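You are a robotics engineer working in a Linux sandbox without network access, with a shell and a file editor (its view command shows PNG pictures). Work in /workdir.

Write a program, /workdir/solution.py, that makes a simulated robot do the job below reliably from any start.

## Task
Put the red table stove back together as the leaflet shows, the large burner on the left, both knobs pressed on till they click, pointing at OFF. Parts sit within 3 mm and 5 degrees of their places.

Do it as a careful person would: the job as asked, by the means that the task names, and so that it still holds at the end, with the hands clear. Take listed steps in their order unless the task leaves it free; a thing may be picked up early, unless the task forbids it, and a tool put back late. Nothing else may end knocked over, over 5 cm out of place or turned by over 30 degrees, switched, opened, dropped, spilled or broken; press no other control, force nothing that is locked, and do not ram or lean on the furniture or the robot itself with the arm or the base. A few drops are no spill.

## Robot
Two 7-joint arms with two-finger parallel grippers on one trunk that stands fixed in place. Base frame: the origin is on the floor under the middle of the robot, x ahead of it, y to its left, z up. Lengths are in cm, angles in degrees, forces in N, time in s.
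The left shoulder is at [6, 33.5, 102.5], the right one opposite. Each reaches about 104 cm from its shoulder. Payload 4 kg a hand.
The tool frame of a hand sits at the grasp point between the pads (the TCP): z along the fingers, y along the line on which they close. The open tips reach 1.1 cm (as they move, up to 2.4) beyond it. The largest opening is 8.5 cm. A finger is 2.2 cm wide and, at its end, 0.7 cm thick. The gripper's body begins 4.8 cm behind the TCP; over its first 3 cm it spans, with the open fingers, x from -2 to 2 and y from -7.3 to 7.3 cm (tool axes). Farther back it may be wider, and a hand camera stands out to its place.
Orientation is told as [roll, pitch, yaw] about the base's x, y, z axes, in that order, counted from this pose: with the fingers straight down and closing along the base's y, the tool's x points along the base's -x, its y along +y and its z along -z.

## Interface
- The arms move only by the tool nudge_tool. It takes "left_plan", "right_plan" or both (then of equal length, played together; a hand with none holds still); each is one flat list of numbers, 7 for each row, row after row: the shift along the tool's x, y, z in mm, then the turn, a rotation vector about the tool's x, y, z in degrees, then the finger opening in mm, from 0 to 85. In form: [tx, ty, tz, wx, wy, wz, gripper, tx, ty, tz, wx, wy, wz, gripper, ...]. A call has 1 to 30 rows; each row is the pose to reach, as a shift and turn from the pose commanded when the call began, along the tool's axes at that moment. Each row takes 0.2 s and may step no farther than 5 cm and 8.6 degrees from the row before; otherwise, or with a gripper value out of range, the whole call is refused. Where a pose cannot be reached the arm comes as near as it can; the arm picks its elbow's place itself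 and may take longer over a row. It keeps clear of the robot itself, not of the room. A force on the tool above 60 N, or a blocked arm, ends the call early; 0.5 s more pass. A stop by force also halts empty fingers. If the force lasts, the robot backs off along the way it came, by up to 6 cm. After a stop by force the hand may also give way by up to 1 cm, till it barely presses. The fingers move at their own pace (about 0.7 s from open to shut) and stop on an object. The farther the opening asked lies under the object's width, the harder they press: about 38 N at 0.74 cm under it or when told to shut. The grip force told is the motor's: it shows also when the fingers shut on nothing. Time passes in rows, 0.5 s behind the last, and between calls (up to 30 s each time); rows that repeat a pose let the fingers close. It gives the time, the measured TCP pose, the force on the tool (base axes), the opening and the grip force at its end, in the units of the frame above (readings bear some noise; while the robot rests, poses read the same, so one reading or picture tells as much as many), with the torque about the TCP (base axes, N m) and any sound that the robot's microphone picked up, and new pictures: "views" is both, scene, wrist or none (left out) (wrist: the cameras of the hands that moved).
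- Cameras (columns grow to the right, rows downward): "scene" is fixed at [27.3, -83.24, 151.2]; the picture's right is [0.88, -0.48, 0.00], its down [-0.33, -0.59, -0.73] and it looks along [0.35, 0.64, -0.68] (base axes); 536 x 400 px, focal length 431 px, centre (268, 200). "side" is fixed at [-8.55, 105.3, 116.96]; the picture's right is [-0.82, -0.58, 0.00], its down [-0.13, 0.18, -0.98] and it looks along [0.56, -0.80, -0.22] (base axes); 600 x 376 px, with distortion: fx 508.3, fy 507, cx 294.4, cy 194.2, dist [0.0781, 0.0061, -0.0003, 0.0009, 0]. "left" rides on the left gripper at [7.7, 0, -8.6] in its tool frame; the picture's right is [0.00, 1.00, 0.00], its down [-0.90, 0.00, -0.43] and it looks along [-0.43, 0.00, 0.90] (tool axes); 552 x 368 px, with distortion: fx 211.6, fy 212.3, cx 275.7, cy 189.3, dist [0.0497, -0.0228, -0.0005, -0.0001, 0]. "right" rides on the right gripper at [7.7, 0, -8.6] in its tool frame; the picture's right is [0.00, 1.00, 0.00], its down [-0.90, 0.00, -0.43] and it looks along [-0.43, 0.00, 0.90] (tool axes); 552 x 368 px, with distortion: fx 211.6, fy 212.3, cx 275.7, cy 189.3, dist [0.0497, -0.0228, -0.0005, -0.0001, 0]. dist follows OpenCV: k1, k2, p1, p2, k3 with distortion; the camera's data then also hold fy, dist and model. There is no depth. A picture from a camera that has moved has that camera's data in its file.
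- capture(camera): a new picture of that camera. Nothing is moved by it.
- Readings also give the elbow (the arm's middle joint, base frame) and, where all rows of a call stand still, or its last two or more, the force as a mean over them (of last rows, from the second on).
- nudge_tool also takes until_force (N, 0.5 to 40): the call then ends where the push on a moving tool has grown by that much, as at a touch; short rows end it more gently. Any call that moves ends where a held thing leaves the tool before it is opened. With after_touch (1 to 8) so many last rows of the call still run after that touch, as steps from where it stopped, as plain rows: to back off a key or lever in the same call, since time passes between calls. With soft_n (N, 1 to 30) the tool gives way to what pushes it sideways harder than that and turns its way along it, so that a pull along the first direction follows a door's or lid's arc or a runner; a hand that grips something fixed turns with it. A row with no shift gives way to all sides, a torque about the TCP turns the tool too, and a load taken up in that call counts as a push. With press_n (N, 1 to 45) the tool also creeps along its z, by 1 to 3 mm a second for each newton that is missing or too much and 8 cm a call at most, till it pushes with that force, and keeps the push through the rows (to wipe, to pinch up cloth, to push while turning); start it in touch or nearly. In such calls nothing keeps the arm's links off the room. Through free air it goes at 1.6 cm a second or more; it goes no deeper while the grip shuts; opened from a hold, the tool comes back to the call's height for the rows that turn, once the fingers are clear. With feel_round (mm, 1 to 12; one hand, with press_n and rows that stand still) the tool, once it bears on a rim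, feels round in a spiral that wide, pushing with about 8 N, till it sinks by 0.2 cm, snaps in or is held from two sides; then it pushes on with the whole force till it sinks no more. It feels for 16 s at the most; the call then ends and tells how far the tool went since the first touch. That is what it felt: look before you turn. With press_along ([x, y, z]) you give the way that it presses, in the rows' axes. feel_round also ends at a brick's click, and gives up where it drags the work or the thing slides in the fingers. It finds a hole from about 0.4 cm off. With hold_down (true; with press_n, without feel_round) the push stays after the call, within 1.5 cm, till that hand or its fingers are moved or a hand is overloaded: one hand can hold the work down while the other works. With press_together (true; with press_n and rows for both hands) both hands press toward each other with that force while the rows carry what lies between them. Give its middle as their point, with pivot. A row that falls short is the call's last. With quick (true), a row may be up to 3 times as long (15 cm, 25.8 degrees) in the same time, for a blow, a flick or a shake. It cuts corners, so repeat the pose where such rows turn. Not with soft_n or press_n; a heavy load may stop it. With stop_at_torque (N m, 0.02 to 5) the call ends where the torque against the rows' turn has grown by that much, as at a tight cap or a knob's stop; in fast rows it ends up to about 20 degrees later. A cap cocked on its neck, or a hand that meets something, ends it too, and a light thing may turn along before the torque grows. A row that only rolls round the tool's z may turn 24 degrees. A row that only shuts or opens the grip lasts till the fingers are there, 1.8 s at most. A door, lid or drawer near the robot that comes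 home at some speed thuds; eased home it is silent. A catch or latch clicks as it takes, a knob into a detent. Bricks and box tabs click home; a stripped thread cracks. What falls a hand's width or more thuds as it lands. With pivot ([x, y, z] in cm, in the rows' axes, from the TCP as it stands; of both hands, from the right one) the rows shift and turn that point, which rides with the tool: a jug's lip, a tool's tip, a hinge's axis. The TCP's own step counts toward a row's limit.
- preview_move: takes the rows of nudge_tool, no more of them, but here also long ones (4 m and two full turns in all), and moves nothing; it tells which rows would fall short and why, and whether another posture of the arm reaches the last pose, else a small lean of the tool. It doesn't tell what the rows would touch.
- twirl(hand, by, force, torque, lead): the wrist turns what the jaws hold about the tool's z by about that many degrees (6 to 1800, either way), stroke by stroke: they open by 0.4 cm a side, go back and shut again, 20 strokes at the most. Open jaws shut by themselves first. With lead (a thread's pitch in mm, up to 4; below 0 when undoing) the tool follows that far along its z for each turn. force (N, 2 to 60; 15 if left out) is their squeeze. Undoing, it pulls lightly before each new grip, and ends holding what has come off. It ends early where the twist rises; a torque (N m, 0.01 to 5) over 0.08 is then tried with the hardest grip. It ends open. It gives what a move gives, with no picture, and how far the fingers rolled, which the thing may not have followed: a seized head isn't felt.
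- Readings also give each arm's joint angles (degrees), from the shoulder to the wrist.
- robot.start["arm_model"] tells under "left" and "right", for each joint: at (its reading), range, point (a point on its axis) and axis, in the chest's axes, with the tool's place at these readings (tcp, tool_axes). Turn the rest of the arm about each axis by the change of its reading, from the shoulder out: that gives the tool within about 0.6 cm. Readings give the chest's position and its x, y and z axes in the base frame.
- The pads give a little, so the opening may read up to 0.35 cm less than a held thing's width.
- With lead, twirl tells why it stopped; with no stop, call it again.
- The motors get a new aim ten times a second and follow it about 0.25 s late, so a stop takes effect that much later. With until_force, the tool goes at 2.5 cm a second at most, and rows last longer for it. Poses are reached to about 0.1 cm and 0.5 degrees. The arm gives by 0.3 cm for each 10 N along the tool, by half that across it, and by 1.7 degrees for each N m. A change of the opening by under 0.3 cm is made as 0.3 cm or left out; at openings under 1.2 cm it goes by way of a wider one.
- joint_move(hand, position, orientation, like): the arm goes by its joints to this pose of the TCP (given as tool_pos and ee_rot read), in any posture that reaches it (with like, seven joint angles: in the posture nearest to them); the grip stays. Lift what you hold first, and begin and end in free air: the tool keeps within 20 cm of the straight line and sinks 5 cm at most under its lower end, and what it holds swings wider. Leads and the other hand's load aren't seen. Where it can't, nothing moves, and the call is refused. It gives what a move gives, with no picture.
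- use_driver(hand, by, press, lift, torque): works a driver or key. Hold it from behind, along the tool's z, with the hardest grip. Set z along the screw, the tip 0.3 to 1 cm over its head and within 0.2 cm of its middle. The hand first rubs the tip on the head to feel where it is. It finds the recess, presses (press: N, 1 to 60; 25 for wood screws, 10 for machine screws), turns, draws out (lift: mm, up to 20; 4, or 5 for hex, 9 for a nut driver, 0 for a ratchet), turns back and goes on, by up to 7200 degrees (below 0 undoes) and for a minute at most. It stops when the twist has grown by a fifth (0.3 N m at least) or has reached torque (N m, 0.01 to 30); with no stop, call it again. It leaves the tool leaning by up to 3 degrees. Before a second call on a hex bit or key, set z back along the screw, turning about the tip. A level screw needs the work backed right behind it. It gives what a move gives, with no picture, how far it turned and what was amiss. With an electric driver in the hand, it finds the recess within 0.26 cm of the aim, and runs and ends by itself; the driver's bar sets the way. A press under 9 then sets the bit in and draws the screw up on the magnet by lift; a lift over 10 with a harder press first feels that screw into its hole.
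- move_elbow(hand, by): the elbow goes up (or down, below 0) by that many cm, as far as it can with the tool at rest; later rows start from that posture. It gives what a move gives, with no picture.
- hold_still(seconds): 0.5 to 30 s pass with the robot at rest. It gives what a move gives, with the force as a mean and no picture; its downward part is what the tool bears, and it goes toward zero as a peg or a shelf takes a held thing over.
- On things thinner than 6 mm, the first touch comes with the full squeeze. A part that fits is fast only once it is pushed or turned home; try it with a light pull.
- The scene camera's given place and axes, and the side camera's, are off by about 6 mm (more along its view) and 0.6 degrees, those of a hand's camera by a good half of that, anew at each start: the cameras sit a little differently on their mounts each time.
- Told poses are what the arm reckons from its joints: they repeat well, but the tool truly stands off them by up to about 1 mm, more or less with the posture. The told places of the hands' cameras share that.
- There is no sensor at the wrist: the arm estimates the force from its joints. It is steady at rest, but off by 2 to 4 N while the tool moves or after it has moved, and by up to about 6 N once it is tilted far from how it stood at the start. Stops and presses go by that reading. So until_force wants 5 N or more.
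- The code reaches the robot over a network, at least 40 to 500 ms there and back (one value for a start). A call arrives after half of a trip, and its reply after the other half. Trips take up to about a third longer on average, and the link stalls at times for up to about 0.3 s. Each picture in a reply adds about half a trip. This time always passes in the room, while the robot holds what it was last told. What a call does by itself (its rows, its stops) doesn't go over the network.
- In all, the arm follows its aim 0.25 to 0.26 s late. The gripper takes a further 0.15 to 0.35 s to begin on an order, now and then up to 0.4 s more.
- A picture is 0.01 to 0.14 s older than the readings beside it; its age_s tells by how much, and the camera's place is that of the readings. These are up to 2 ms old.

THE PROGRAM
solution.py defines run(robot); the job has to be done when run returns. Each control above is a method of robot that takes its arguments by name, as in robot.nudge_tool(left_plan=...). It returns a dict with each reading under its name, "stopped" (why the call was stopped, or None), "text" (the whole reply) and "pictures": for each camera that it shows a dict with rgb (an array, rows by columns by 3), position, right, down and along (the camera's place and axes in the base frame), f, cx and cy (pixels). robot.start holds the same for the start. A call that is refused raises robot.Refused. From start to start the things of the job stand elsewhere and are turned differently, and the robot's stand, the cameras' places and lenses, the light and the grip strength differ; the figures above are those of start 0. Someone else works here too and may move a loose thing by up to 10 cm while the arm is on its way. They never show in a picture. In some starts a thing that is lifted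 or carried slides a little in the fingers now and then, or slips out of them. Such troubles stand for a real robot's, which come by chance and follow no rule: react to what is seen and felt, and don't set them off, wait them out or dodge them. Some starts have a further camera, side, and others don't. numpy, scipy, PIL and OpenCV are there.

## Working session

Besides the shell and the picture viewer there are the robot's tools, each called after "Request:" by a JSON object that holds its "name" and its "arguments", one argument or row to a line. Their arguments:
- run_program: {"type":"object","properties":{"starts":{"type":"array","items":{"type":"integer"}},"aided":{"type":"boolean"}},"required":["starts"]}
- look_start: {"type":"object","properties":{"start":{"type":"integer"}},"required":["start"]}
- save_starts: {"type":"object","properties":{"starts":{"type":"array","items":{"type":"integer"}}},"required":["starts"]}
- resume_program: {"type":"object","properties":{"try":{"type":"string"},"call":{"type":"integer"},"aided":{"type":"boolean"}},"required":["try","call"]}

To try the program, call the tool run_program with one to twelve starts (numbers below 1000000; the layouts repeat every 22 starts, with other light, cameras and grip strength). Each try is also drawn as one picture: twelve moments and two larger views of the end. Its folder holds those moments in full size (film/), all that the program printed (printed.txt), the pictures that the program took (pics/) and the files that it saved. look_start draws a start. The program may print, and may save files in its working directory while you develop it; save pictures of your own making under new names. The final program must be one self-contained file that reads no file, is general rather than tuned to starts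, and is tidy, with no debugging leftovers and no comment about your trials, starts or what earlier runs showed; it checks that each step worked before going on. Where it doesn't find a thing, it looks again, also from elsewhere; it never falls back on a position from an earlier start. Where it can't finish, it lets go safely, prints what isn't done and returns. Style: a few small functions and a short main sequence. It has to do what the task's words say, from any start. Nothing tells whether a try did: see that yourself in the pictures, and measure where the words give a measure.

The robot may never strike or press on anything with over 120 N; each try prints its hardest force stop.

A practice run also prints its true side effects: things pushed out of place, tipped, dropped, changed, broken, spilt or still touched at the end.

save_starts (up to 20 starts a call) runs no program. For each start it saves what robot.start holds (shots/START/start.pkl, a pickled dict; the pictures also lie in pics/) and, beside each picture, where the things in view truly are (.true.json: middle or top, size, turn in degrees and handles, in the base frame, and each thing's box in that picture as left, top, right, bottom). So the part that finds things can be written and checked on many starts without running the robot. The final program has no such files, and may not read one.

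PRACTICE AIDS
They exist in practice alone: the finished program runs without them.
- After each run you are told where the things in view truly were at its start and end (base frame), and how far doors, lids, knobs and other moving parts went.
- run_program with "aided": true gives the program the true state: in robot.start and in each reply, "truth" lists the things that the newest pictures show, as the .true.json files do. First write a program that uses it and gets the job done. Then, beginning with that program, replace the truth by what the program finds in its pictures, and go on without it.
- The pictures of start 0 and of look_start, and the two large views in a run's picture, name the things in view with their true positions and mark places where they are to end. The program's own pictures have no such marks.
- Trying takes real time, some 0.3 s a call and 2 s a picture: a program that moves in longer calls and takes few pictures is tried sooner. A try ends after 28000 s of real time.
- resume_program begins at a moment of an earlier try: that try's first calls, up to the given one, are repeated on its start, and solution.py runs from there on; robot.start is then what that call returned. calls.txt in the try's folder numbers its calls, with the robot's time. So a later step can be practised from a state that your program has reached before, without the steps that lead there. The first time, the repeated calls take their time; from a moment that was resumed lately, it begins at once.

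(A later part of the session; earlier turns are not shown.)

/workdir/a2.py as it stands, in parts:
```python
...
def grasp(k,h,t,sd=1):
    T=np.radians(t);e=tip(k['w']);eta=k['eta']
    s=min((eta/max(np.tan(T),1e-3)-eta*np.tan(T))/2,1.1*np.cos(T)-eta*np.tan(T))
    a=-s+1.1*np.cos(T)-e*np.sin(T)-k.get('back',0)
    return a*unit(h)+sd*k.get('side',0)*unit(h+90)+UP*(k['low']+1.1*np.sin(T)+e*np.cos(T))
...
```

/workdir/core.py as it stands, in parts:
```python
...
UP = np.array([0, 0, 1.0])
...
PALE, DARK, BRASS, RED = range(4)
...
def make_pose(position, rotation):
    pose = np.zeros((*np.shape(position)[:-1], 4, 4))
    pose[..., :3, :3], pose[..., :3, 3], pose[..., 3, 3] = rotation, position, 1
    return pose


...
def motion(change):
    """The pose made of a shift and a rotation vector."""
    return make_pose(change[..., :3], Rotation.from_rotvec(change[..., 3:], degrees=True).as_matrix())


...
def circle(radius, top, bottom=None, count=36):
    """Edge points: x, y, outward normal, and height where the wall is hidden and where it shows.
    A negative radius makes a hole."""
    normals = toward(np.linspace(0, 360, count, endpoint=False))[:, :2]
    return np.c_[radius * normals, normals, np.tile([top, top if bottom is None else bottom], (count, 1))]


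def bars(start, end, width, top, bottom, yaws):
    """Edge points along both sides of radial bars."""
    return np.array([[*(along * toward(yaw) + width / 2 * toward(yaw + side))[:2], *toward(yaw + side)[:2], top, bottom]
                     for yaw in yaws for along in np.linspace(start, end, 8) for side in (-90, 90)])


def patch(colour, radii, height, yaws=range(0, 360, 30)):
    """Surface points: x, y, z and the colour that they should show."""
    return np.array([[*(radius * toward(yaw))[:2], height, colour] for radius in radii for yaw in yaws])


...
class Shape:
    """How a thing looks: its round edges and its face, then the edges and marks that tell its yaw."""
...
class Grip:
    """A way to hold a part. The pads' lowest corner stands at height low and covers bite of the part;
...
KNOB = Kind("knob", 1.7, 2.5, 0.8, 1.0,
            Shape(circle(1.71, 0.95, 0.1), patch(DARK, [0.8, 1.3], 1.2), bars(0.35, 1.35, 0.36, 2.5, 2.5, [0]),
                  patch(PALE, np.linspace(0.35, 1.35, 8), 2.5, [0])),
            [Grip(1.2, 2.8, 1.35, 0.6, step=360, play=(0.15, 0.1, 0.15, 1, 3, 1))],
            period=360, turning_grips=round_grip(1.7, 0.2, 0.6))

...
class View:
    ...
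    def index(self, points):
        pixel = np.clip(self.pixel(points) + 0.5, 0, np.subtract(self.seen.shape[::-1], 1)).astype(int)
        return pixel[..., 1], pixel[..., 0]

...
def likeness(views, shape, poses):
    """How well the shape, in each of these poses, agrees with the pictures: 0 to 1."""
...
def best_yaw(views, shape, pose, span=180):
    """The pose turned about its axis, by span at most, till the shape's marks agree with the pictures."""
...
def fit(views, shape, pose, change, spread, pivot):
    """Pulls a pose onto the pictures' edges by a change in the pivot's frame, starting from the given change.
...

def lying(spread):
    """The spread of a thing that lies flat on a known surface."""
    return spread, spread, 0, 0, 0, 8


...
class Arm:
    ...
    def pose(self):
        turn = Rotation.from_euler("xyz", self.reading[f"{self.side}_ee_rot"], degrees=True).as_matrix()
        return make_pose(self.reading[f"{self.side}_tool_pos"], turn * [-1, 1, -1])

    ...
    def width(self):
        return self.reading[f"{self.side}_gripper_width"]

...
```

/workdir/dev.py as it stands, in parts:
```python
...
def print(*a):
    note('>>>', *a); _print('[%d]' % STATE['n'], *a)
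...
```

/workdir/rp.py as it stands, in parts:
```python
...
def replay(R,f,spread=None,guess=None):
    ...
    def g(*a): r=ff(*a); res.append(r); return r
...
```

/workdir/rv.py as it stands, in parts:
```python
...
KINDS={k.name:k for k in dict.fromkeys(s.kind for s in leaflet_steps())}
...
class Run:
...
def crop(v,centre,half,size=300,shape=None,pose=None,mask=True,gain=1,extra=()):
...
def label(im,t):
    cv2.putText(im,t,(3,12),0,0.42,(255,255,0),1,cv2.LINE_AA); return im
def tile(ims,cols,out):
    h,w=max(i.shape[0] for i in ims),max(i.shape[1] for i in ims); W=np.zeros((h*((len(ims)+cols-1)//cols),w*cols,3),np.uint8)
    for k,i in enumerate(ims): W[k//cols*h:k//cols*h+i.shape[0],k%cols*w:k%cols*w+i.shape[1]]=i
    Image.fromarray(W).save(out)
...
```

```bash
cd /workdir && sed -n 760,1100p core.py; cat dev.py
```

```text
    candidates = []
    for kind in dict.fromkeys(kinds):
        stencil = np.zeros((41, 41), np.float32)
        stencil[tuple(np.int32(np.round(kind.shape.face[:, 1::-1] / step) + 20).T)] = 1
        places = feet[free & (cv2.filter2D(covered, -1, stencil / stencil.sum()).ravel() > 0.4)]
        scores = likeness(views, kind.shape, upright(places))
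        for _ in range(5 if len(places) else 0):
            around = places[scores.argmax()] + grid(step, step, step / 3)
            fine = likeness(views, kind.shape, upright(around))
            candidates.append((fine.max(), kind, around[fine.argmax()]))
            scores[norm(places - around[fine.argmax()], axis=1) < 3] = 0
    parts, kinds = [], list(kinds)
    for score, kind, foot in sorted(candidates, key=lambda candidate: -candidate[0]):
        if score > 0.2 and kind in kinds and all(norm(foot - part.pose[:3, 3]) > 0.7 * max(kind.radius, part.kind.radius) + 1
                                                 for part in parts):
            kinds.remove(kind)
            parts.append(Part(kind, best_yaw(views, kind.shape, upright(foot))))
    return parts


def spot_leaflet(cell, views):
    """The front, right and left edge of the leaflet's foot behind the stove, in the stove's frame."""
    points = grid(7, 31, 0.5) + [STOVE_HALF[0] + 9, 0, -STOVE_HEIGHT]
    places = apply(cell.stove, points)
    paper = colours_at(views, places)[:, PALE] > 0.6
    for part in cell.loose:
        paper &= norm(places - part.pose[:3, 3], axis=1) > part.kind.radius + 2
    if paper.sum() < 100:
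        return None
    front = np.percentile(points[paper, 0], 1)
    foot = points[paper & (points[:, 0] < front + 4), 1]
    return front, foot.min(), foot.max()


def survey(cell, steps, shift=0):
    """Looks over the whole table for the parts of these steps."""
    views = []
    for arm in cell.arms:
        for x, y, height, heading, tilt in ((-17, -6, 30, -25, 18), (-17, 16, 32, -10, 15),
                                            (3, 38, 37, 0, 28), (-11, 42, 36, 0, 15)):
            point = apply(cell.stove, np.array([x + shift / 2, (y - shift) * arm.sign, -STOVE_HEIGHT]))
            views.append(cell.look(arm, point, height, heading * arm.sign, tilt))
    cell.loose = spot_parts(cell, views, [step.kind for step in steps])
    cell.leaflet = cell.leaflet or spot_leaflet(cell, views)


# ---------------------------------------------------------------- choosing a grasp

@dataclass
class Plan:
    cost: float
    arm: Arm
    grip: Grip
    tilt: float
    pick_heading: float
    place_heading: float
    goal: np.ndarray


IMPOSSIBLE = 500


def awkwardness(cell, arm, grip, pose, headings, tilt):
    """A cost for holding a part in that pose at each heading: reach, twist and nearness to other things."""
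    stances = np.array([grip.stance(pose, heading, tilt) for heading in headings])
    points = np.array([apply(hand_pose(stance), hand_hull(grip.opening)) for stance in stances])
    twist = np.abs(wrap(headings - arm.bearing(pose[:3, 3])))
    crowded = (stances[:, 1] - cell.park_stance(cell.other(arm))[1]) * arm.sign < 22
    astray = (np.abs(apply(inv(cell.stove), points)[..., 1]) > WORK_HALF_WIDTH).any(axis=1)
    strain = np.maximum(arm.strain(stances), arm.strain(raised(stances, 7)))
    cost = 0.1 * twist + IMPOSSIBLE * ((twist > 125) | crowded | (strain > 0)) + 60 * astray
    for pad, penalty in ((0.2, 150), (0.6, 25), (1.3, 8)):
        tops = cell.surface(points, pad, axis=pose[:3, 3])
        cost += penalty * ((tops > pose[2, 3] + 0.1) & (points[..., 2] < tops + pad)).any(axis=1)
    return cost


def choose_plan(cell, part, grips, goals):
    """The easiest way to take the part to one of the goals."""
    plans = []
    for arm, grip, tilt in ((a, g, t) for a in cell.arms for g in grips for t in range(10, 56, 5)):
        turns = np.arange(0, 360, grip.step)
        picks = wrap(yaw_of(part.pose) + turns)
        pick_costs = awkwardness(cell, arm, grip, part.pose, picks, tilt)
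        for goal in goals:
            places = wrap(yaw_of(goal) + turns)
            swing = places - picks[:, None]
            costs = (pick_costs[:, None] + awkwardness(cell, arm, grip, goal, places, tilt) + 0.02 * np.abs(swing)
                     + 0.3 * np.abs(wrap(yaw_of(part.pose) + swing - yaw_of(goal), part.kind.period)))
            pick, place = np.unravel_index(costs.argmin(), costs.shape)
            plans.append(Plan(costs.min() + 0.5 * abs(tilt - 15), arm, grip, tilt, picks[pick], places[place], goal))
    return min(plans, key=lambda plan: plan.cost)


def handy_spots(cell, part, goal):
    """Free places on the table, near the robot, from which a part is easier to take to its goal."""
    feet = apply(cell.stove, grid(0, 33, 3) + [-STOVE_HALF[0] - 7, 0, -STOVE_HEIGHT])
    free = feet[cell.surface(feet, part.kind.radius + 2.5, axis=part.pose[:3, 3]) <= feet[:, 2] + 0.1]
    nearest = sorted(free, key=lambda foot: norm(foot - goal[:3, 3]) + 1.2 * norm(foot - part.pose[:3, 3]))
    return [upright(foot, yaw_of(goal)) for foot in nearest[:3]]


# ---------------------------------------------------------------- handling a part

def look_closely(cell, plan, pose, heading, height, aside=0):
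    point = pose[:3, 3] + height * UP + aside * toward(heading + 90)
    return cell.look(plan.arm, point, 15.5, heading, plan.tilt)


def aim_at(cell, plan, step):
    """The pose that the step's part is to have, measured from where the hand will put it."""
    for aside in (0, 3, -3):
        if step.landmark is None:
            view = look_closely(cell, plan, plan.goal, plan.place_heading, 0, aside)
            label = locate_label(view, cell.stove @ upright(step.spot + LABEL_FROM_SPINDLE), (0.65, 0.6, 0.6))
            axis = None if label is None else label - cell.stove[:3, :3] @ LABEL_FROM_SPINDLE
        else:
            guess = cell.stove @ upright(step.spot + step.landmark_level * UP)
            view = look_closely(cell, plan, guess, plan.place_heading, step.landmark.face[0, 2], aside)
            found = locate([view], step.landmark, guess, lying(0.3))
            axis = None if found is None else found[:3, 3]
        if axis is not None:
            return make_pose(np.r_[axis[:2], plan.goal[2, 3]], plan.goal[:3, :3])
    raise Setback("its place is not as it should be")


def in_hand(plan, held):
    """The held part, with its pose in the hand measured anew."""
    arm = plan.arm
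    if arm.width < 0.15:
        raise Setback("it is no longer in the hand")
    pinch = upright(apply(arm.pose, np.array([0.4, 0, fingertip(arm.width) - 0.4])), arm.stance[3])
    pose = locate([arm.view()], held.kind.shape, arm.pose @ held.pose, plan.grip.play, pinch, span=0)
    return held if pose is None else Part(held.kind, inv(arm.pose) @ pose)


def clear_of(stance, distance):
    """The stance drawn back, up and along the roll of the fingers."""
    return stance + np.r_[-distance * hand_pose(stance * [1, 1, 1, 1, 0, 1])[:3, 2], 0, 0, 0]


def pick_up(cell, plan, part):
    """Measures the part from close by, grips and lifts it. Gives it with its pose in the hand."""
    arm, grip = plan.arm, plan.grip
    view = look_closely(cell, plan, part.pose, plan.pick_heading, part.kind.height)
    pose = locate([view], part.kind.shape, part.pose, lying(0.5), span=180 if part.kind is KNOB else 20)
    if pose is None or abs(wrap(yaw_of(pose) - yaw_of(part.pose))) > 25:
        raise Setback("it is not where it was")
    grasp = grip.stance(pose, plan.pick_heading + wrap(yaw_of(pose) - yaw_of(part.pose)), plan.tilt)
    part.pose = pose
    arm.opening = grip.opening
    cell.travel(arm, clear_of(grasp, 2.5))
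    arm.settle(clear_of(grasp, 2.5))
    arm.follow([grasp], pace=0.5, until_force=10)
    if arm.stance[2] > grasp[2] + 0.3:
        raise Setback("the fingers met something")
    arm.set_fingers(0)
    if abs(arm.width - grip.width) > (0.3 if grip.width < 1 else 0.5):
        raise Setback("the fingers did not get it")
    cell.loose.remove(part)
    held = Part(part.kind, inv(arm.pose) @ part.pose)
    arm.follow([raised(arm.stance, 1.2)], pace=0.5)
    return in_hand(plan, held)


def stance_for(held, goal, heading):
    """The stance near that heading which holds the part upright at the goal."""
    stance = stance_of(goal @ inv(held.pose))
    turn = wrap(heading - stance[3])
    return stance_of(goal @ upright(0 * UP, turn - wrap(turn, held.kind.period)) @ inv(held.pose))


def let_go(arm, grip):
    arm.set_fingers(grip.opening - 0.2 * (grip.width > 1))
    arm.follow([clear_of(arm.stance, 2.5)], pace=1)


def set_down(cell, plan, held, spot, heading):
    """Puts the held part on the table, the hand at that heading."""
    stance = stance_for(Part(Kind(**{**vars(held.kind), "period": 1e-6}), held.pose), spot, heading)
    cell.carry(plan.arm, held, stance)
    plan.arm.follow([raised(stance, -0.1)], pace=0.3, until_force=7)
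    cell.loose.append(Part(held.kind, upright(spot[:3, 3], yaw_of(plan.arm.pose @ held.pose))))
    let_go(plan.arm, plan.grip)


def sits(kind, pose, goal):
    """Whether a part in that pose is in its place."""
    error = inv(goal) @ pose
    return norm(error[:2, 3]) < 0.3 and abs(error[2, 3]) < 0.3 and lean_of(error) < 5


def line_up(plan, held, goal):
    """Holds the part level, just over its place."""
    for _ in range(3):
        stance = raised(stance_for(held, goal, plan.place_heading), held.kind.depth + 0.35)
        plan.arm.settle(stance)
        held, before = in_hand(plan, held), held
        if norm((held.pose - before.pose)[:3, 3]) < 0.1:
            break
    return held


def insert(cell, plan, held, goal, step):
    """Lowers the held part into its place. Tells whether it went in."""
    arm, kind = plan.arm, step.kind
    cell.carry(arm, held, stance_for(held, goal, plan.place_heading))
    clear = arm.stance[2]
    for _ in range(3):
        held = line_up(plan, in_hand(plan, held), goal)
        stance = stance_for(held, goal, plan.place_heading)
        arm.settle(raised(stance, kind.depth + 0.35))
        arm.follow([raised(stance, -0.1)], pace=0.25, until_force=7)
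        if arm.stance[2] - stance[2] > 0.45 * kind.depth:
            arm.press_down(10, 5, feel_round=4)
        held = in_hand(plan, held)
        if sits(kind, arm.pose @ held.pose, goal):
            return not step.snaps or any(arm.press_down(force, 15) for force in (32, 42))
        arm.follow([np.r_[arm.stance[:2], clear, arm.stance[3:]]], pace=0.5)
    return False


def is_home(cell, plan, step, goal):
    """Whether two views show the step's part sitting in its place."""
    inward = -8 * np.sign(step.spot[1])
    views = [look_closely(cell, plan, goal, plan.place_heading, step.kind.height, aside) for aside in (0, inward)]
    pose = locate(views, step.kind.shape, goal, (0.15, 0.15, 0.02, 0.3, 0.3, 5))
    return (pose is not None and sits(step.kind, pose, goal)
            and abs(wrap(yaw_of(pose) - yaw_of(goal), step.kind.period)) < 4.5)


def attempt(cell, step):
    """One try at a step, or at bringing its part nearer. Tells whether the step is done."""
    goal = cell.stove @ upright(step.spot + step.kind.level * UP, step.yaw)
    parts = [part for part in cell.loose if part.kind is step.kind]
    if not parts:
        raise Setback("it was not found")
    part = max(parts, key=lambda part: part.pose[1, 3] * step.spot[1])
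    plan = choose_plan(cell, part, step.kind.grips, [goal])
    if plan.cost > IMPOSSIBLE / 5:
        spots = handy_spots(cell, part, goal)
        detour = spots and choose_plan(cell, part, step.kind.turning_grips or step.kind.grips, spots)
        if detour and detour.cost < plan.cost - 60:
            set_down(cell, detour, pick_up(cell, detour, part), detour.goal, detour.place_heading)
            return False
    goal = aim_at(cell, plan, step)
    held = pick_up(cell, plan, part)
    if not insert(cell, plan, held, goal, step):
        set_down(cell, plan, held, part.pose, plan.pick_heading)
        raise Setback("it did not go in")
    let_go(plan.arm, plan.grip)
    cell.placed[step] = Part(step.kind, goal)
    if not is_home(cell, plan, step, goal):
        del cell.placed[step]
        raise Setback("it does not sit right")
    return True


def free_hands(cell):
    """Sets down whatever a hand still holds, where it is, and lifts the hands off."""
    for arm in cell.arms:
        if arm.opening == 0 and arm.width > 0.15:
            arm.follow([raised(arm.stance, -10)], pace=0.5, until_force=7)
        if arm.opening < WIDE_OPEN:
            arm.set_fingers(min(arm.width + 1.2, WIDE_OPEN))
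            arm.follow([raised(arm.stance, 7)], pace=2)


def install(cell, step, steps):
    for count in range(ATTEMPTS):
        try:
            if attempt(cell, step):
                return
        except Setback as setback:
            print(f"{step.name}: {setback}; looking again")
            free_hands(cell)
            survey(cell, [step for step in steps if step not in cell.placed], shift=6 * (count % 2))
    raise GiveUp(f"the {step.name} could not be put on")


def get_ready(cell):
    views = []
    for arm in cell.arms:
        arm.unfold()
    for arm in cell.arms:
        view = arm.view()
        balance_colours(arm, view)
        views.append(arm.redrawn(view))
    find_stove(cell, views)
    for arm in cell.arms:
        calibrate(cell, arm)


def run(robot):
    cell, steps = Cell(robot), leaflet_steps()
    try:
        get_ready(cell)
        survey(cell, steps)
        for step in steps:
            install(cell, step, steps)
    except (GiveUp, Setback, robot.Refused) as reason:
        print(f"Stopping: {reason}")
        free_hands(cell)
    if cell.stove is not None:
        for arm in cell.arms:
            cell.park(arm)
    left = [step.name for step in steps if step not in cell.placed]
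    print("Not done: " + ", ".join(left) if left else "The stove is together.")


# ================= dev hooks (not part of the final program)
import pickle, time, sys
np.set_printoptions(precision=2, suppress=True, linewidth=200)
LOG = dict(views=[], fits=[], calls=[], truth=[])
LINES = []
STATE = dict(truth=[], n=0, t=0)
_print = print
def note(*a):
    LINES.append('[%d %.0fs] ' % (STATE['n'], STATE['t']) + ' '.join(str(x) for x in a))
def print(*a):
    note('>>>', *a); _print('[%d]' % STATE['n'], *a)
class Spy:
    def __init__(s, robot): s._r = robot; s.start = robot.start; s.Refused = robot.Refused
    def __getattr__(s, name):
        def call(**kw):
            r = getattr(s._r, name)(**kw); STATE['n'] += 1; STATE['t'] = r.get('time', STATE['t'])
            tr = r.get('truth')
            if tr:
                tr = tr['things'] if isinstance(tr, dict) else tr; names = {t['name'] for t in tr}
                STATE['truth'] = tr + [t for t in STATE['truth'] if t['name'] not in names or ('knob' in t['name'] and sum(u['name'] == t['name'] for u in tr) < 2 and min(norm(np.array(u['centre']) - t['centre']) for u in tr if u['name'] == t['name']) > 5)]
                STATE['truth'] = STATE['truth'][:22]
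            ex = [l for l in r['text'].split('\n') if l and not l.startswith(('left_', 'right_', 'chest', 'time')) and 'joints allow' not in l]
            opts = {k: v for k, v in kw.items() if 'plan' not in k and k != 'press_along'}
            if name == 'move_elbow': ex = ['ELBOW']
            if ex and name != 'capture': note('  text', opts, [e[:95] for e in ex])
            LOG['calls'].append((name, kw, {k: v for k, v in r.items() if k not in ('pictures', 'truth')}))
            return r
        return call
_vi = View.__init__
def _view_init(s, picture, mount, balance, hidden):
    _vi(s, picture, mount, balance, hidden); s.id = len(LOG['views'])
    LOG['views'].append(dict(position=picture['position'], along=picture['along'], mount=mount, balance=balance, hidden=hidden, truth=STATE['truth'], call=STATE['n']))
View.__init__ = _view_init
def _kinds(): return list(dict.fromkeys(s.kind for s in leaflet_steps()))
def _name(shape):
    for k in _kinds():
        if k.shape is shape: return k.name, k
    for n, s in SEATS.items():
        if s is shape: return n + ' seat', None
    return 'rim', None
def _true(kind, p):
    c = [t for t in STATE['truth'] if (kind.name in t['name'] and not (kind is KNOB and 'bezel' in t['name']))]
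    return min(c, key=lambda t: norm(np.array(t['centre']) - p)) if c else None
def _err(kind, pose):
    mid = apply(pose, UP * kind.height / 2); t = _true(kind, mid)
    if t is None: return ''
    off = {90: 45, 360: 90}.get(kind.period, 0)
    return 'err %s yaw %.1f lean %.1f/%s' % (mid - t['centre'], wrap(yaw_of(pose) - t['yaw'] - off, kind.period), lean_of(pose), t['tilt'])
_fit, _locate, _last = fit, locate, []
def fit(*a):
    r = _fit(*a); _last.append(r); return r
def locate(views, shape, guess, spread, pivot=None, span=20):
    del _last[:]; r = _locate(views, shape, guess, spread, pivot, span)
    p, share, _ = max(_last, key=lambda x: x[1] + (r is not None and x[0] is r)); name, kind = _name(shape); who = sys._getframe(1).f_code.co_name
    sc = likeness(views, shape, p[None])[0]; col = views[0].colour_match(shape.face, p)
    LOG['fits'].append(dict(views=[v.id for v in views], name=name, shape=(shape.rims, shape.face, shape.spokes, shape.marks), pose=p, share=share, spread=spread, pivot=pivot, span=span, who=who, score=sc, guess=guess, ok=r is not None))
    if who not in ('sightings',):
        note('  fit', who, name, 'v%d' % views[0].id, 'sc %.2f sh %.2f col %.1f' % (sc, share, col), 'mv', (p - guess)[:3, 3], _err(kind, p) if kind else '', '' if r is not None else 'NONE')
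    return r
def _wrap(name, show):
    f = globals()[name]
    def g(*a, **k):
        t0 = time.process_time(); r = f(*a, **k); show(r, time.process_time() - t0, *a); return r
    globals()[name] = g
_wrap('calibrate', lambda r, t, cell, arm: note('calib', arm.side, arm.mount, cell.stove[:3, 3], '%.2f' % yaw_of(cell.stove), arm.balance))
_wrap('survey', lambda r, t, cell, *a: note('survey %.1fs' % t, cell.leaflet, len(cell.loose), [(p.kind.name, p.pose[:3, 3].round(1).tolist(), _err(p.kind, p.pose)) for p in cell.loose if _true(p.kind, p.pose[:3, 3]) is None or norm(apply(p.pose, UP * p.kind.height / 2) - _true(p.kind, p.pose[:3, 3])['centre']) > .4]))
_wrap('choose_plan', lambda p, t, cell, part, *a: note('PLAN', part.kind.name, 'cost %.0f' % p.cost, p.arm.side, 'tilt', p.tilt, 'h %.0f->%.0f' % (p.pick_heading, p.place_heading), 'roll', p.grip.roll, '%.1fs' % t))
_wrap('aim_at', lambda g, t, cell, plan, step: note('  aim', (g - plan.goal)[:3, 3]))
_follow = Arm.follow
def _f(s, stances, pace=4.0, **o):
    r = _follow(s, stances, pace, **o); e = s.stance - stances[-1]
    if (o and r) or norm(e[:3]) > .4 or norm(e[3:]) > 1.5: note('  follow', sys._getframe(1).f_code.co_name, o, 'off', e, 'F', s.reading[s.side + '_contact_force'], 'w', s.width)
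    return r
Arm.follow = _f
_run = run
def run(robot):
    try: _run(Spy(robot))
    finally:
        open('log.txt', 'w').write('\n'.join(LINES) + '\n'); pickle.dump(LOG, open('log.pkl', 'wb'))
```

```bash
cd /workdir && cp core.py core_v016.py && cat rp.py && cat rv.py && cat lg.sh && ls runs | tail -30
```

```text
"""replay logged fits with the current core. rp.py run [filter] [worst N picture]"""
from rv import *
import core
SHAPES={**{k:v.shape for k,v in KINDS.items()},'large seat':SEATS['large'],'small seat':SEATS['small']}
OVR={'is_home':(0.15,0.15,0.02,0.3,0.3,5)}
def replay(R,f,spread=None,guess=None):
    views=[R.view(i) for i in f['views']]; sh=SHAPES.get(f['name']) or Shape(*f['shape']); res=[]; ff=core.fit
    def g(*a): r=ff(*a); res.append(r); return r
    core.fit=g; r=core.locate(views,sh,f['guess'] if guess is None else guess,spread or OVR.get(f['who'],f['spread']),f['pivot'],f['span']); core.fit=ff
    p,share,_=max(res,key=lambda x:x[1]+(x[0] is r)); e=None; k=KINDS.get(f['name'])
    if k:
        c=[t for t in views[-1].truth if k.name in t['name'] and not(k is KNOB and 'bezel' in t['name'])]; mid=apply(p,UP*k.height/2)
        if c: t=min(c,key=lambda t:norm(mid-t['centre'])); e=np.r_[mid-t['centre'],lean_of(p)-t['tilt'],wrap(yaw_of(p)-t['yaw']-{90:45,360:90}.get(k.period,0),k.period)]
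    return views,sh,p,share,e
if __name__=='__main__':
    import collections; st=collections.defaultdict(list); allr=[]
    for rn in sys.argv[1].split(','):
        R=Run(rn)
        for f in R.L['fits']:
            if f['who'] in('sightings','find_stove') or (len(sys.argv)>2 and not any(w in f['who']+' '+f['name'] for w in sys.argv[2].split(','))): continue
            views,sh,p,share,e=replay(R,f); st[f['who'],f['name'].replace('large ','').replace('small ','')].append((share,e))
            r=np.abs(sh.rims[:,:2]).max()
            allr.append((share-(0 if e is None else 2*max(0,norm(e[:3])-.15)),[label(crop(v,p[:3,3]+UP,r*1.25+1.2,320,sh,p),f"{rn[-7:]} v{v.id} {f['who']} {share:.2f} {'' if e is None else e[:3]}") for v in views]))
    for k,v in sorted(st.items()):
        E=np.array([e for _,e in v if e is not None]); print(k,len(v),'share',np.sort([s for s,_ in v])[:5],'' if not len(E) else 'mean %s max %s'%(E.mean(0),np.abs(E).max(0)))
    tile([i for _,ims in sorted(allr,key=lambda a:a[0])[:12] for i in ims][:12],4,'tmp/a.png')
"""Offline access to a run's views. usage: rv.py run out view...  (draws fits of those views)"""
import sys, glob, json, pickle, numpy as np, cv2
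from PIL import Image
import core
from core import *
np.set_printoptions(precision=2,suppress=True,linewidth=200)
KINDS={k.name:k for k in dict.fromkeys(s.kind for s in leaflet_steps())}
def rundir(r):
    g=glob.glob(f'runs/{r}') or sorted(glob.glob(f'runs/{r}*')); return g[0]
class Run:
    def __init__(s,r):
        s.d=rundir(r); s.L=pickle.load(open(s.d+'/log.pkl','rb')); s.cache={}
        s.pics=[(f,json.load(open(f))) for f in sorted(glob.glob(s.d+'/pics/*.json')) if 'true' not in f and ('left' in f or 'right' in f)]
        s.order={}; k=-1; last=None; s.files=[]
        for v in s.L['views']:
            if v['call']!=last:
                j=k+1
                while j<len(s.pics) and norm(np.array(s.pics[j][1]['position'])-v['position'])>0.02: j+=1
                if j<len(s.pics): k=j
            last=v['call']; s.files.append(s.pics[k])
    def picture(s,i):
        f,c=s.files[i]; c=dict(c); c['rgb']=np.array(Image.open(f[:-5]+'.png').convert('RGB')); return c
    def view(s,i):
        v=s.L['views'][i]; w=View(s.picture(i),v['mount'],v['balance'],v['hidden']); w.id=i; w.truth=v['truth']; return w
def crop(v,centre,half,size=300,shape=None,pose=None,mask=True,gain=1,extra=()):
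    c=v.pixel(np.array(centre[:3])); h=half*v.picture['f']/((centre[:3]-v.eye)@v.axes[2]); k=size/2/h
    M=np.array([[k,0,size/2-k*c[0]],[0,k,size/2-k*c[1]]])
    im=v.rgb*gain
    if mask: im=im+(1-v.seen[...,None])*np.float32([0,0,60])
    im=np.uint8(np.clip(cv2.warpAffine(np.float32(im),M,(size,size),flags=cv2.INTER_CUBIC),0,255))
    for sh,po,col in ([(shape,pose,(0,255,0))] if shape is not None else [])+list(extra):
        P,_=v.outline(np.r_[sh.rims,sh.spokes],po)
        for q in v.pixel(P)@M[:,:2].T+M[:,2]: cv2.circle(im,(int(round(q[0]*16)),int(round(q[1]*16))),14,col,-1,cv2.LINE_AA,4)
    return im
def label(im,t):
    cv2.putText(im,t,(3,12),0,0.42,(255,255,0),1,cv2.LINE_AA); return im
def tile(ims,cols,out):
    h,w=max(i.shape[0] for i in ims),max(i.shape[1] for i in ims); W=np.zeros((h*((len(ims)+cols-1)//cols),w*cols,3),np.uint8)
    for k,i in enumerate(ims): W[k//cols*h:k//cols*h+i.shape[0],k%cols*w:k%cols*w+i.shape[1]]=i
    Image.fromarray(W).save(out)
def shape_of(name):
    if name in KINDS: return KINDS[name].shape
    if 'seat' in name: return SEATS[name.split()[0]]
if __name__=='__main__':
    R=Run(sys.argv[1]); ims=[]
    for i in map(int,sys.argv[3:]):
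        v=R.view(i); fs=[f for f in R.L['fits'] if i in f['views'] and f['who']!='sightings']
        if not fs: ims.append(label(cv2.resize(R.picture(i)['rgb'],(320,213)),f'v{i}'))
        for f in fs[:2]:
            sh=Shape(*f['shape']) if 'shape' in f else shape_of(f['name']); r=np.abs(sh.rims[:,:2]).max() if sh else 7
            ims.append(label(crop(v,f['pose'][:3,3]+UP,r*1.25+1.2,320,sh,f['pose']),f"v{i} {f['who']} {f['name']} {f['share']:.2f}"))
    tile(ims,4,sys.argv[2])
#!/bin/bash
# lg.sh run from to
awk -F'[][ ]' -v a=$2 -v b=$3 '$2>=a && $2<=b' runs/$1/log.txt | sed 's/burner //; s/drip //; s/yaw -\?0.0 //; s/np.float64//g; s/  */ /g' | cut -c1-${4:-190}
003_start1
004_start0
005_start0
006_start6
006_start8
007_start1
007_start4
007_start9
008_start0
009_start2
009_start3
010_start2
011_start100
011_start101
011_start102
011_start103
011_start104
011_start105
011_start106
011_start107
013_start5
014_start11
015_start5
016_start18
016_start2
016_start5
016_start8
```

```bash
cd /workdir && ./lg.sh 016_start8 1 2000 170 | tail -42
```

```text
[289 520s] fit in_hand small pan support v106 sc 0.44 sh 0.88 col 1.0 mv [-0.02 -0.01 0.08] err [ 0.04 -0.04 0.38] yaw 0.1 lean 0.6/0 
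[291 525s] text {'until_force': 7} ['stopped in row 9 (right hand): the force on the tool changed by as much as was asked; the comma']
[291 525s] follow insert {'until_force': 7} off [ 0.04 0.05 0.5 0.08 0.31 -0.14] F [-0.4, 3.7, 1.2] w 0.57
[292 525s] fit in_hand small pan support v107 sc 0.45 sh 0.86 col 1.0 mv [-0. 0.03 -0.13] err [-0.01 -0.07 0.25] yaw 0.3 lean 0.3/0 
[298 534s] fit is_home small pan support v108 sc 0.41 sh 0.89 col 1.0 mv [0.05 0.03 0. ] err [-0.01 -0.09 0.05] yaw 0.3 lean 0.1/0 
[298 534s] PLAN bezel cost 12 left tilt 25 h -60->-15 roll 0 1.1s
[301 543s] aim [-0.05 0.17 0. ]
[303 548s] text {'hand': 'left', 'by': 20} ['ELBOW']
[304 548s] fit pick_up bezel v111 sc 0.75 sh 1.00 col 0.9 mv [-0.08 0. 0. ] err [ 0.04 0.05 -0. ] lean 0.0/0 
[312 560s] fit in_hand bezel v112 sc 0.23 sh 0.94 col 0.2 mv [-0. -0.02 -0.03] err [ 0. 0.03 -0.02] lean 0.9/0 
[314 566s] fit in_hand bezel v113 sc 0.33 sh 0.98 col 0.2 mv [-0.07 -0.04 0.08] err [-0.01 -0.03 0. ] lean 1.7/1 
[316 569s] fit in_hand bezel v114 sc 0.28 sh 0.98 col 0.3 mv [ 0.06 -0.01 -0.12] err [-0.04 0.02 -0.02] lean 1.3/0 
[318 571s] fit in_hand bezel v115 sc 0.29 sh 0.90 col 0.2 mv [-0.01 -0. -0.02] err [-0.07 0.03 -0.06] lean 0.1/1 
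[320 574s] fit in_hand bezel v116 sc 0.31 sh 0.96 col 0.3 mv [ 0.01 0.04 -0.03] err [-0.04 -0.01 -0.07] lean 0.4/1 
[326 581s] fit is_home bezel v117 sc 0.68 sh 0.97 col 1.0 mv [ 0.03 -0.02 -0. ] err [-0.01 0. -0. ] lean 0.0/0 
[326 581s] PLAN bezel cost 1 right tilt 15 h -15->15 roll 0 1.1s
[329 590s] aim [-0.03 0.01 0. ]
[331 593s] fit pick_up bezel v120 sc 0.74 sh 1.00 col 1.0 mv [ 0.02 -0.02 0. ] err [-0.07 -0.17 -0. ] lean 0.0/0 
[336 602s] fit in_hand bezel v121 sc 0.39 sh 0.98 col 0.5 mv [-0. 0.02 -0.04] err [ 0.02 -0.14 -0.07] lean 1.0/0 
[338 608s] fit in_hand bezel v122 sc 0.34 sh 0.94 col 0.4 mv [ 0.03 -0.06 0.02] err [ 0.06 -0.12 -0.07] lean 0.9/1 
[341 611s] fit in_hand bezel v123 sc 0.36 sh 1.00 col 0.5 mv [-0.01 0.03 -0.02] err [ 0.08 -0.14 -0.01] lean 0.4/0 
[343 614s] fit in_hand bezel v124 sc 0.35 sh 0.98 col 0.5 mv [-0.04 0.01 -0.02] err [ 0.02 -0.15 -0.06] lean 0.5/0 
[349 622s] fit is_home bezel v125 sc 0.72 sh 0.96 col 1.0 mv [-0. 0. -0.] err [ 0.09 -0.15 -0. ] lean 0.0/0 
[349 622s] PLAN knob cost 9 left tilt 25 h -13->-0 roll 0 0.2s
[352 630s] aim [-0.06 0.19 0. ]
[354 634s] fit pick_up knob v128 sc 0.71 sh 0.98 col 0.9 mv [-0.15 0.04 0. ] err [-0.03 0.08 0.05] yaw -0.1 lean 0.0/0 
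[359 642s] fit in_hand knob v129 sc 0.20 sh 1.00 col 0.9 mv [-0.02 0.03 -0.02] err [-0.06 0.01 -0.06] yaw -0.1 lean 0.2/1 
[361 648s] fit in_hand knob v130 sc 0.33 sh 0.77 col 0.9 mv [ 0.52 0.01 -0.06] err [ 0.39 -0.01 -0.07] lean 4.9/1 
[365 653s] fit in_hand knob v131 sc 0.16 sh 0.88 col 0.8 mv [-0.25 0.01 0.05] err [ 0.16 0.08 -0.07] yaw 0.1 lean 2.8/5 
[367 655s] fit in_hand knob v132 sc 0.26 sh 0.65 col 0.8 mv [ 0.42 0.04 -0.04] err [ 0.52 0.04 -0.16] yaw -0.3 lean 4.3/2 NONE
[369 658s] fit in_hand knob v133 sc 0.25 sh 0.82 col 0.8 mv [ 0.19 0. -0.03] err [ 0.3 0.04 -0.15] yaw 0.1 lean 2.1/2 
[371 661s] fit in_hand knob v134 sc 0.24 sh 0.70 col 0.9 mv [ 0.27 -0.03 -0.03] err [ 0.55 0.09 -0.1 ] yaw 0.2 lean 4.1/2 
[374 664s] fit in_hand knob v135 sc 0.30 sh 0.68 col 0.8 mv [ 0.49 0. -0.05] err [ 0.87 0.06 -0.22] yaw 0.1 lean 4.4/5 
[378 669s] fit in_hand knob v136 sc 0.34 sh 0.72 col 0.9 mv [0.54 0.02 0.01] err [ 1.34 -0. -0.26] yaw 0.1 lean 5.0/10 
[379 672s] follow settle {} off [-0.18 0.17 -0.05 -0.45 1.89 -0.34] F [-1.0, -0.9, -1.0] w 1.2
[380 673s] text {} ['left hand out of reach, approached as far as the arm can: row 3 (row 3: joint 4 at its end (1 i']
[380 673s] >>> left knob: the hand does not get there; looking again
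[381 675s] text {'until_force': 7} ['stopped in row 6 (left hand): the force on the tool changed by as much as was asked; the comman']
[381 675s] follow free_hands {'until_force': 7} off [-0.16 0.04 8.89 0. -0.3 -0. ] F [-1.3, -0.5, 2.0] w 1.2
[383 679s] text {} ['left hand out of reach, approached as far as the arm can: row 4 (row 4: joint 4 at its end (1 i']
[383 679s] >>> Stopping: the hand does not get there
[385 682s] text {} ['left hand out of reach, approached as far as the arm can: row 3 (row 3: joint 4 at its end (1 i']
```

```bash
cd /workdir && python3 - <<'EOF'
import re
s=open('core.py').read()

s=s.replace('''def patch(colour,''','''def crossing(along, width, height):
    """Edge points across a bar on the x axis."""
    return np.array([[along, y, 1, 0, height, height] for y in np.linspace(-width, width, 4) / 2])


def patch(colour,''')

s=s.replace('''            Shape(circle(1.71, 0.95, 0.1), patch(DARK, [0.8, 1.3], 1.2), bars(0.35, 1.35, 0.36, 2.5, 2.5, [0]),
                  patch(PALE, np.linspace(0.35, 1.35, 8), 2.5, [0])),
            [Grip(1.2, 2.8, 1.35, 0.6, step=360, play=(0.15, 0.1, 0.15, 1, 3, 1))],''',
'''            Shape(circle(1.71, 0.95, 0.1), patch(DARK, [0.8, 1.3], 1.2),
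                  np.r_[bars(0.35, 1.25, 0.35, 2.5, 2.5, [0]), crossing(0.19, 0.2, 2.5), crossing(1.41, 0.2, 2.5)],
                  patch(PALE, np.linspace(0.35, 1.25, 8), 2.5, [0])),
            [Grip(1.2, 2.8, 1.35, 0.6, step=360, play=(0.1, 0.06, 0.15, 0.7, 0.7, 1))],''')

old=s[s.index('def locate(views'):s.index('def lying(')]
new='''def likely_changes(views, shape, guess, spread, pivot, count):
    """The few changes of the guess that suit the pictures best: drawn at random, then bred in finer steps."""
    def scores(draws):
        return likeness(views, shape, pivot @ motion(draws * spread) @ inv(pivot) @ guess) - 0.004 * (draws ** 2).sum(-1)

    random = np.random.default_rng(0)
    draws = random.normal(size=(count, 6)) * (spread > 0)
    best = draws[np.argsort(-scores(draws))[:count // 100]]
    for step in (0.3, 0.15, 0.07):
        broods = best[:, None] + step * random.normal(size=(len(best), 25, 6)) * (spread > 0)
        broods[:, 0] = best
        best = broods[np.arange(len(best)), scores(broods.reshape(-1, 6)).reshape(-1, 25).argmax(axis=1)]
    return best[np.argsort(-scores(best))[:6]] * spread


def locate(views, shape, guess, spread, pivot=None, span=20, count=2500):
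    """The pose of the shape near the guess, or None where it is not to be seen. Spread tells how far it is
    expected to stray along and about the axes of the pivot, which is the guess itself unless given."""
    pivot, spread = guess if pivot is None else pivot, np.array(spread, float)
    results = []
    for change in [np.zeros(6), *likely_changes(views, shape, guess, spread, pivot, count)]:
        trial = pivot @ motion(change) @ inv(pivot) @ guess
        results.append(fit(views, shape, guess @ inv(trial) @ best_yaw(views, shape, trial, span), change, spread, pivot))
    pose, share, _ = max(results, key=lambda result: result[1] - 0.01 * np.sum((result[2] / (spread + 1e-9)) ** 2))
    return pose if share > 0.66 else None


'''
s=s.replace(old,new)
open('core.py','w').write(s)
EOF
cat > rp2.py <<'EOF'
"""replay in_hand fits anchored at the first grasp. rp2.py runs filter"""
from rp import *
import collections,time
st=collections.defaultdict(list); allr=[]
for rn in sys.argv[1].split(','):
    R=Run(rn); first=None; prev=None
    for f in R.L['fits']:
        if f['who']=='pick_up': first=None
        if f['who']!='in_hand' or (len(sys.argv)>2 and not any(w in f['name'] for w in sys.argv[2].split(','))): continue
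        v=R.L['views'][f['views'][0]]; rd=R.L['calls'][v['call']-1][2]; side=R.L['calls'][v['call']-1][1]['camera']
        hand=make_pose(rd[side+'_tool_pos'],Rotation.from_euler('xyz',rd[side+'_ee_rot'],degrees=True).as_matrix()*[-1,1,-1])
        if first is None: first=inv(hand)@f['guess']
        k=KINDS[f['name']]; g=k.grips[0] if rd[side+'_gripper_width']<3 or k is not KNOB else k.turning_grips[0]
        t0=time.time(); views,sh,p,share,e=replay(R,f,spread=g.play,guess=hand@first); 
        st[f['name'].replace('large ','').replace('small ','')].append((share,e,time.time()-t0))
        r=np.abs(sh.rims[:,:2]).max()
        allr.append((share-2*max(0,norm(e[:3])-.15),[label(crop(v,p[:3,3]+UP,r*1.25+1.2,320,sh,p),f"{rn[-7:]} v{v.id} {share:.2f} {e[:4]}") for v in views]))
for k,v in sorted(st.items()):
    E=np.array([e for _,e,_ in v]); print(k,len(v),'share',np.sort([s for s,_,_ in v])[:5],'mean %s max %s'%(E.mean(0),np.abs(E).max(0)),'%.1fs'%np.mean([t for *_,t in v]))
tile([i for _,ims in sorted(allr,key=lambda a:a[0])[:12] for i in ims][:12],4,'tmp/a.png')
EOF
python3 rp2.py 016_start8,016_start5,016_start2,016_start18 knob
```

```text
Traceback (most recent call last):
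  File "/workdir/rp2.py", line 11, in <module>
    hand=make_pose(rd[side+'_tool_pos'],Rotation.from_euler('xyz',rd[side+'_ee_rot'],degrees=True).as_matrix()*[-1,1,-1])
                   ~~^^^^^^^^^^^^^^^^^^
KeyError: 'left_tool_pos'
```

View /workdir/tmp/a.png

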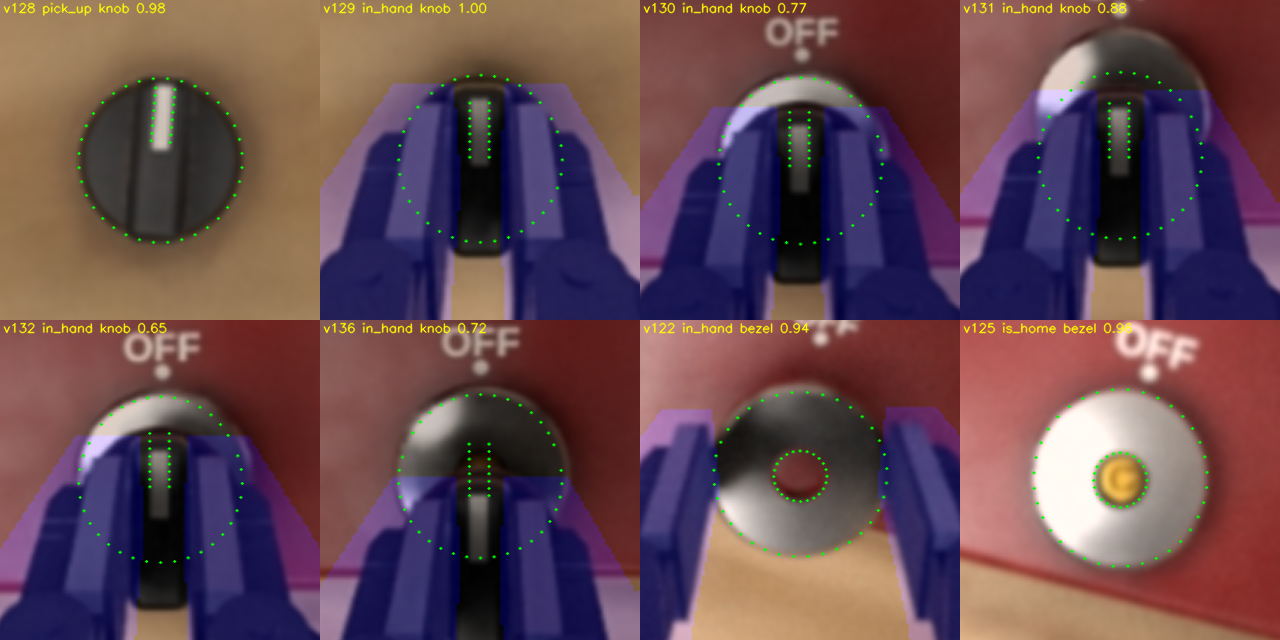

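```bash
cd /workdir && python3 - <<'EOF'
s=open('rp2.py').read()
s=s.replace("rd=R.L['calls'][v['call']-1][2]; side=R.L['calls'][v['call']-1][1]['camera']","side=R.L['calls'][v['call']-1][1]['camera']; rd=[c[2] for c in R.L['calls'][:v['call']] if side+'_tool_pos' in c[2]][-1]")
open('rp2.py','w').write(s)
EOF
python3 rp2.py 016_start8,016_start5,016_start2,016_start18 knob
```

```text
knob 36 share [0.9  0.92 0.93 0.93 0.93] mean [ 0.01 -0.03 -0.01  0.06  0.27] max [0.17 0.11 0.11 1.47 1.87] 0.2s
```

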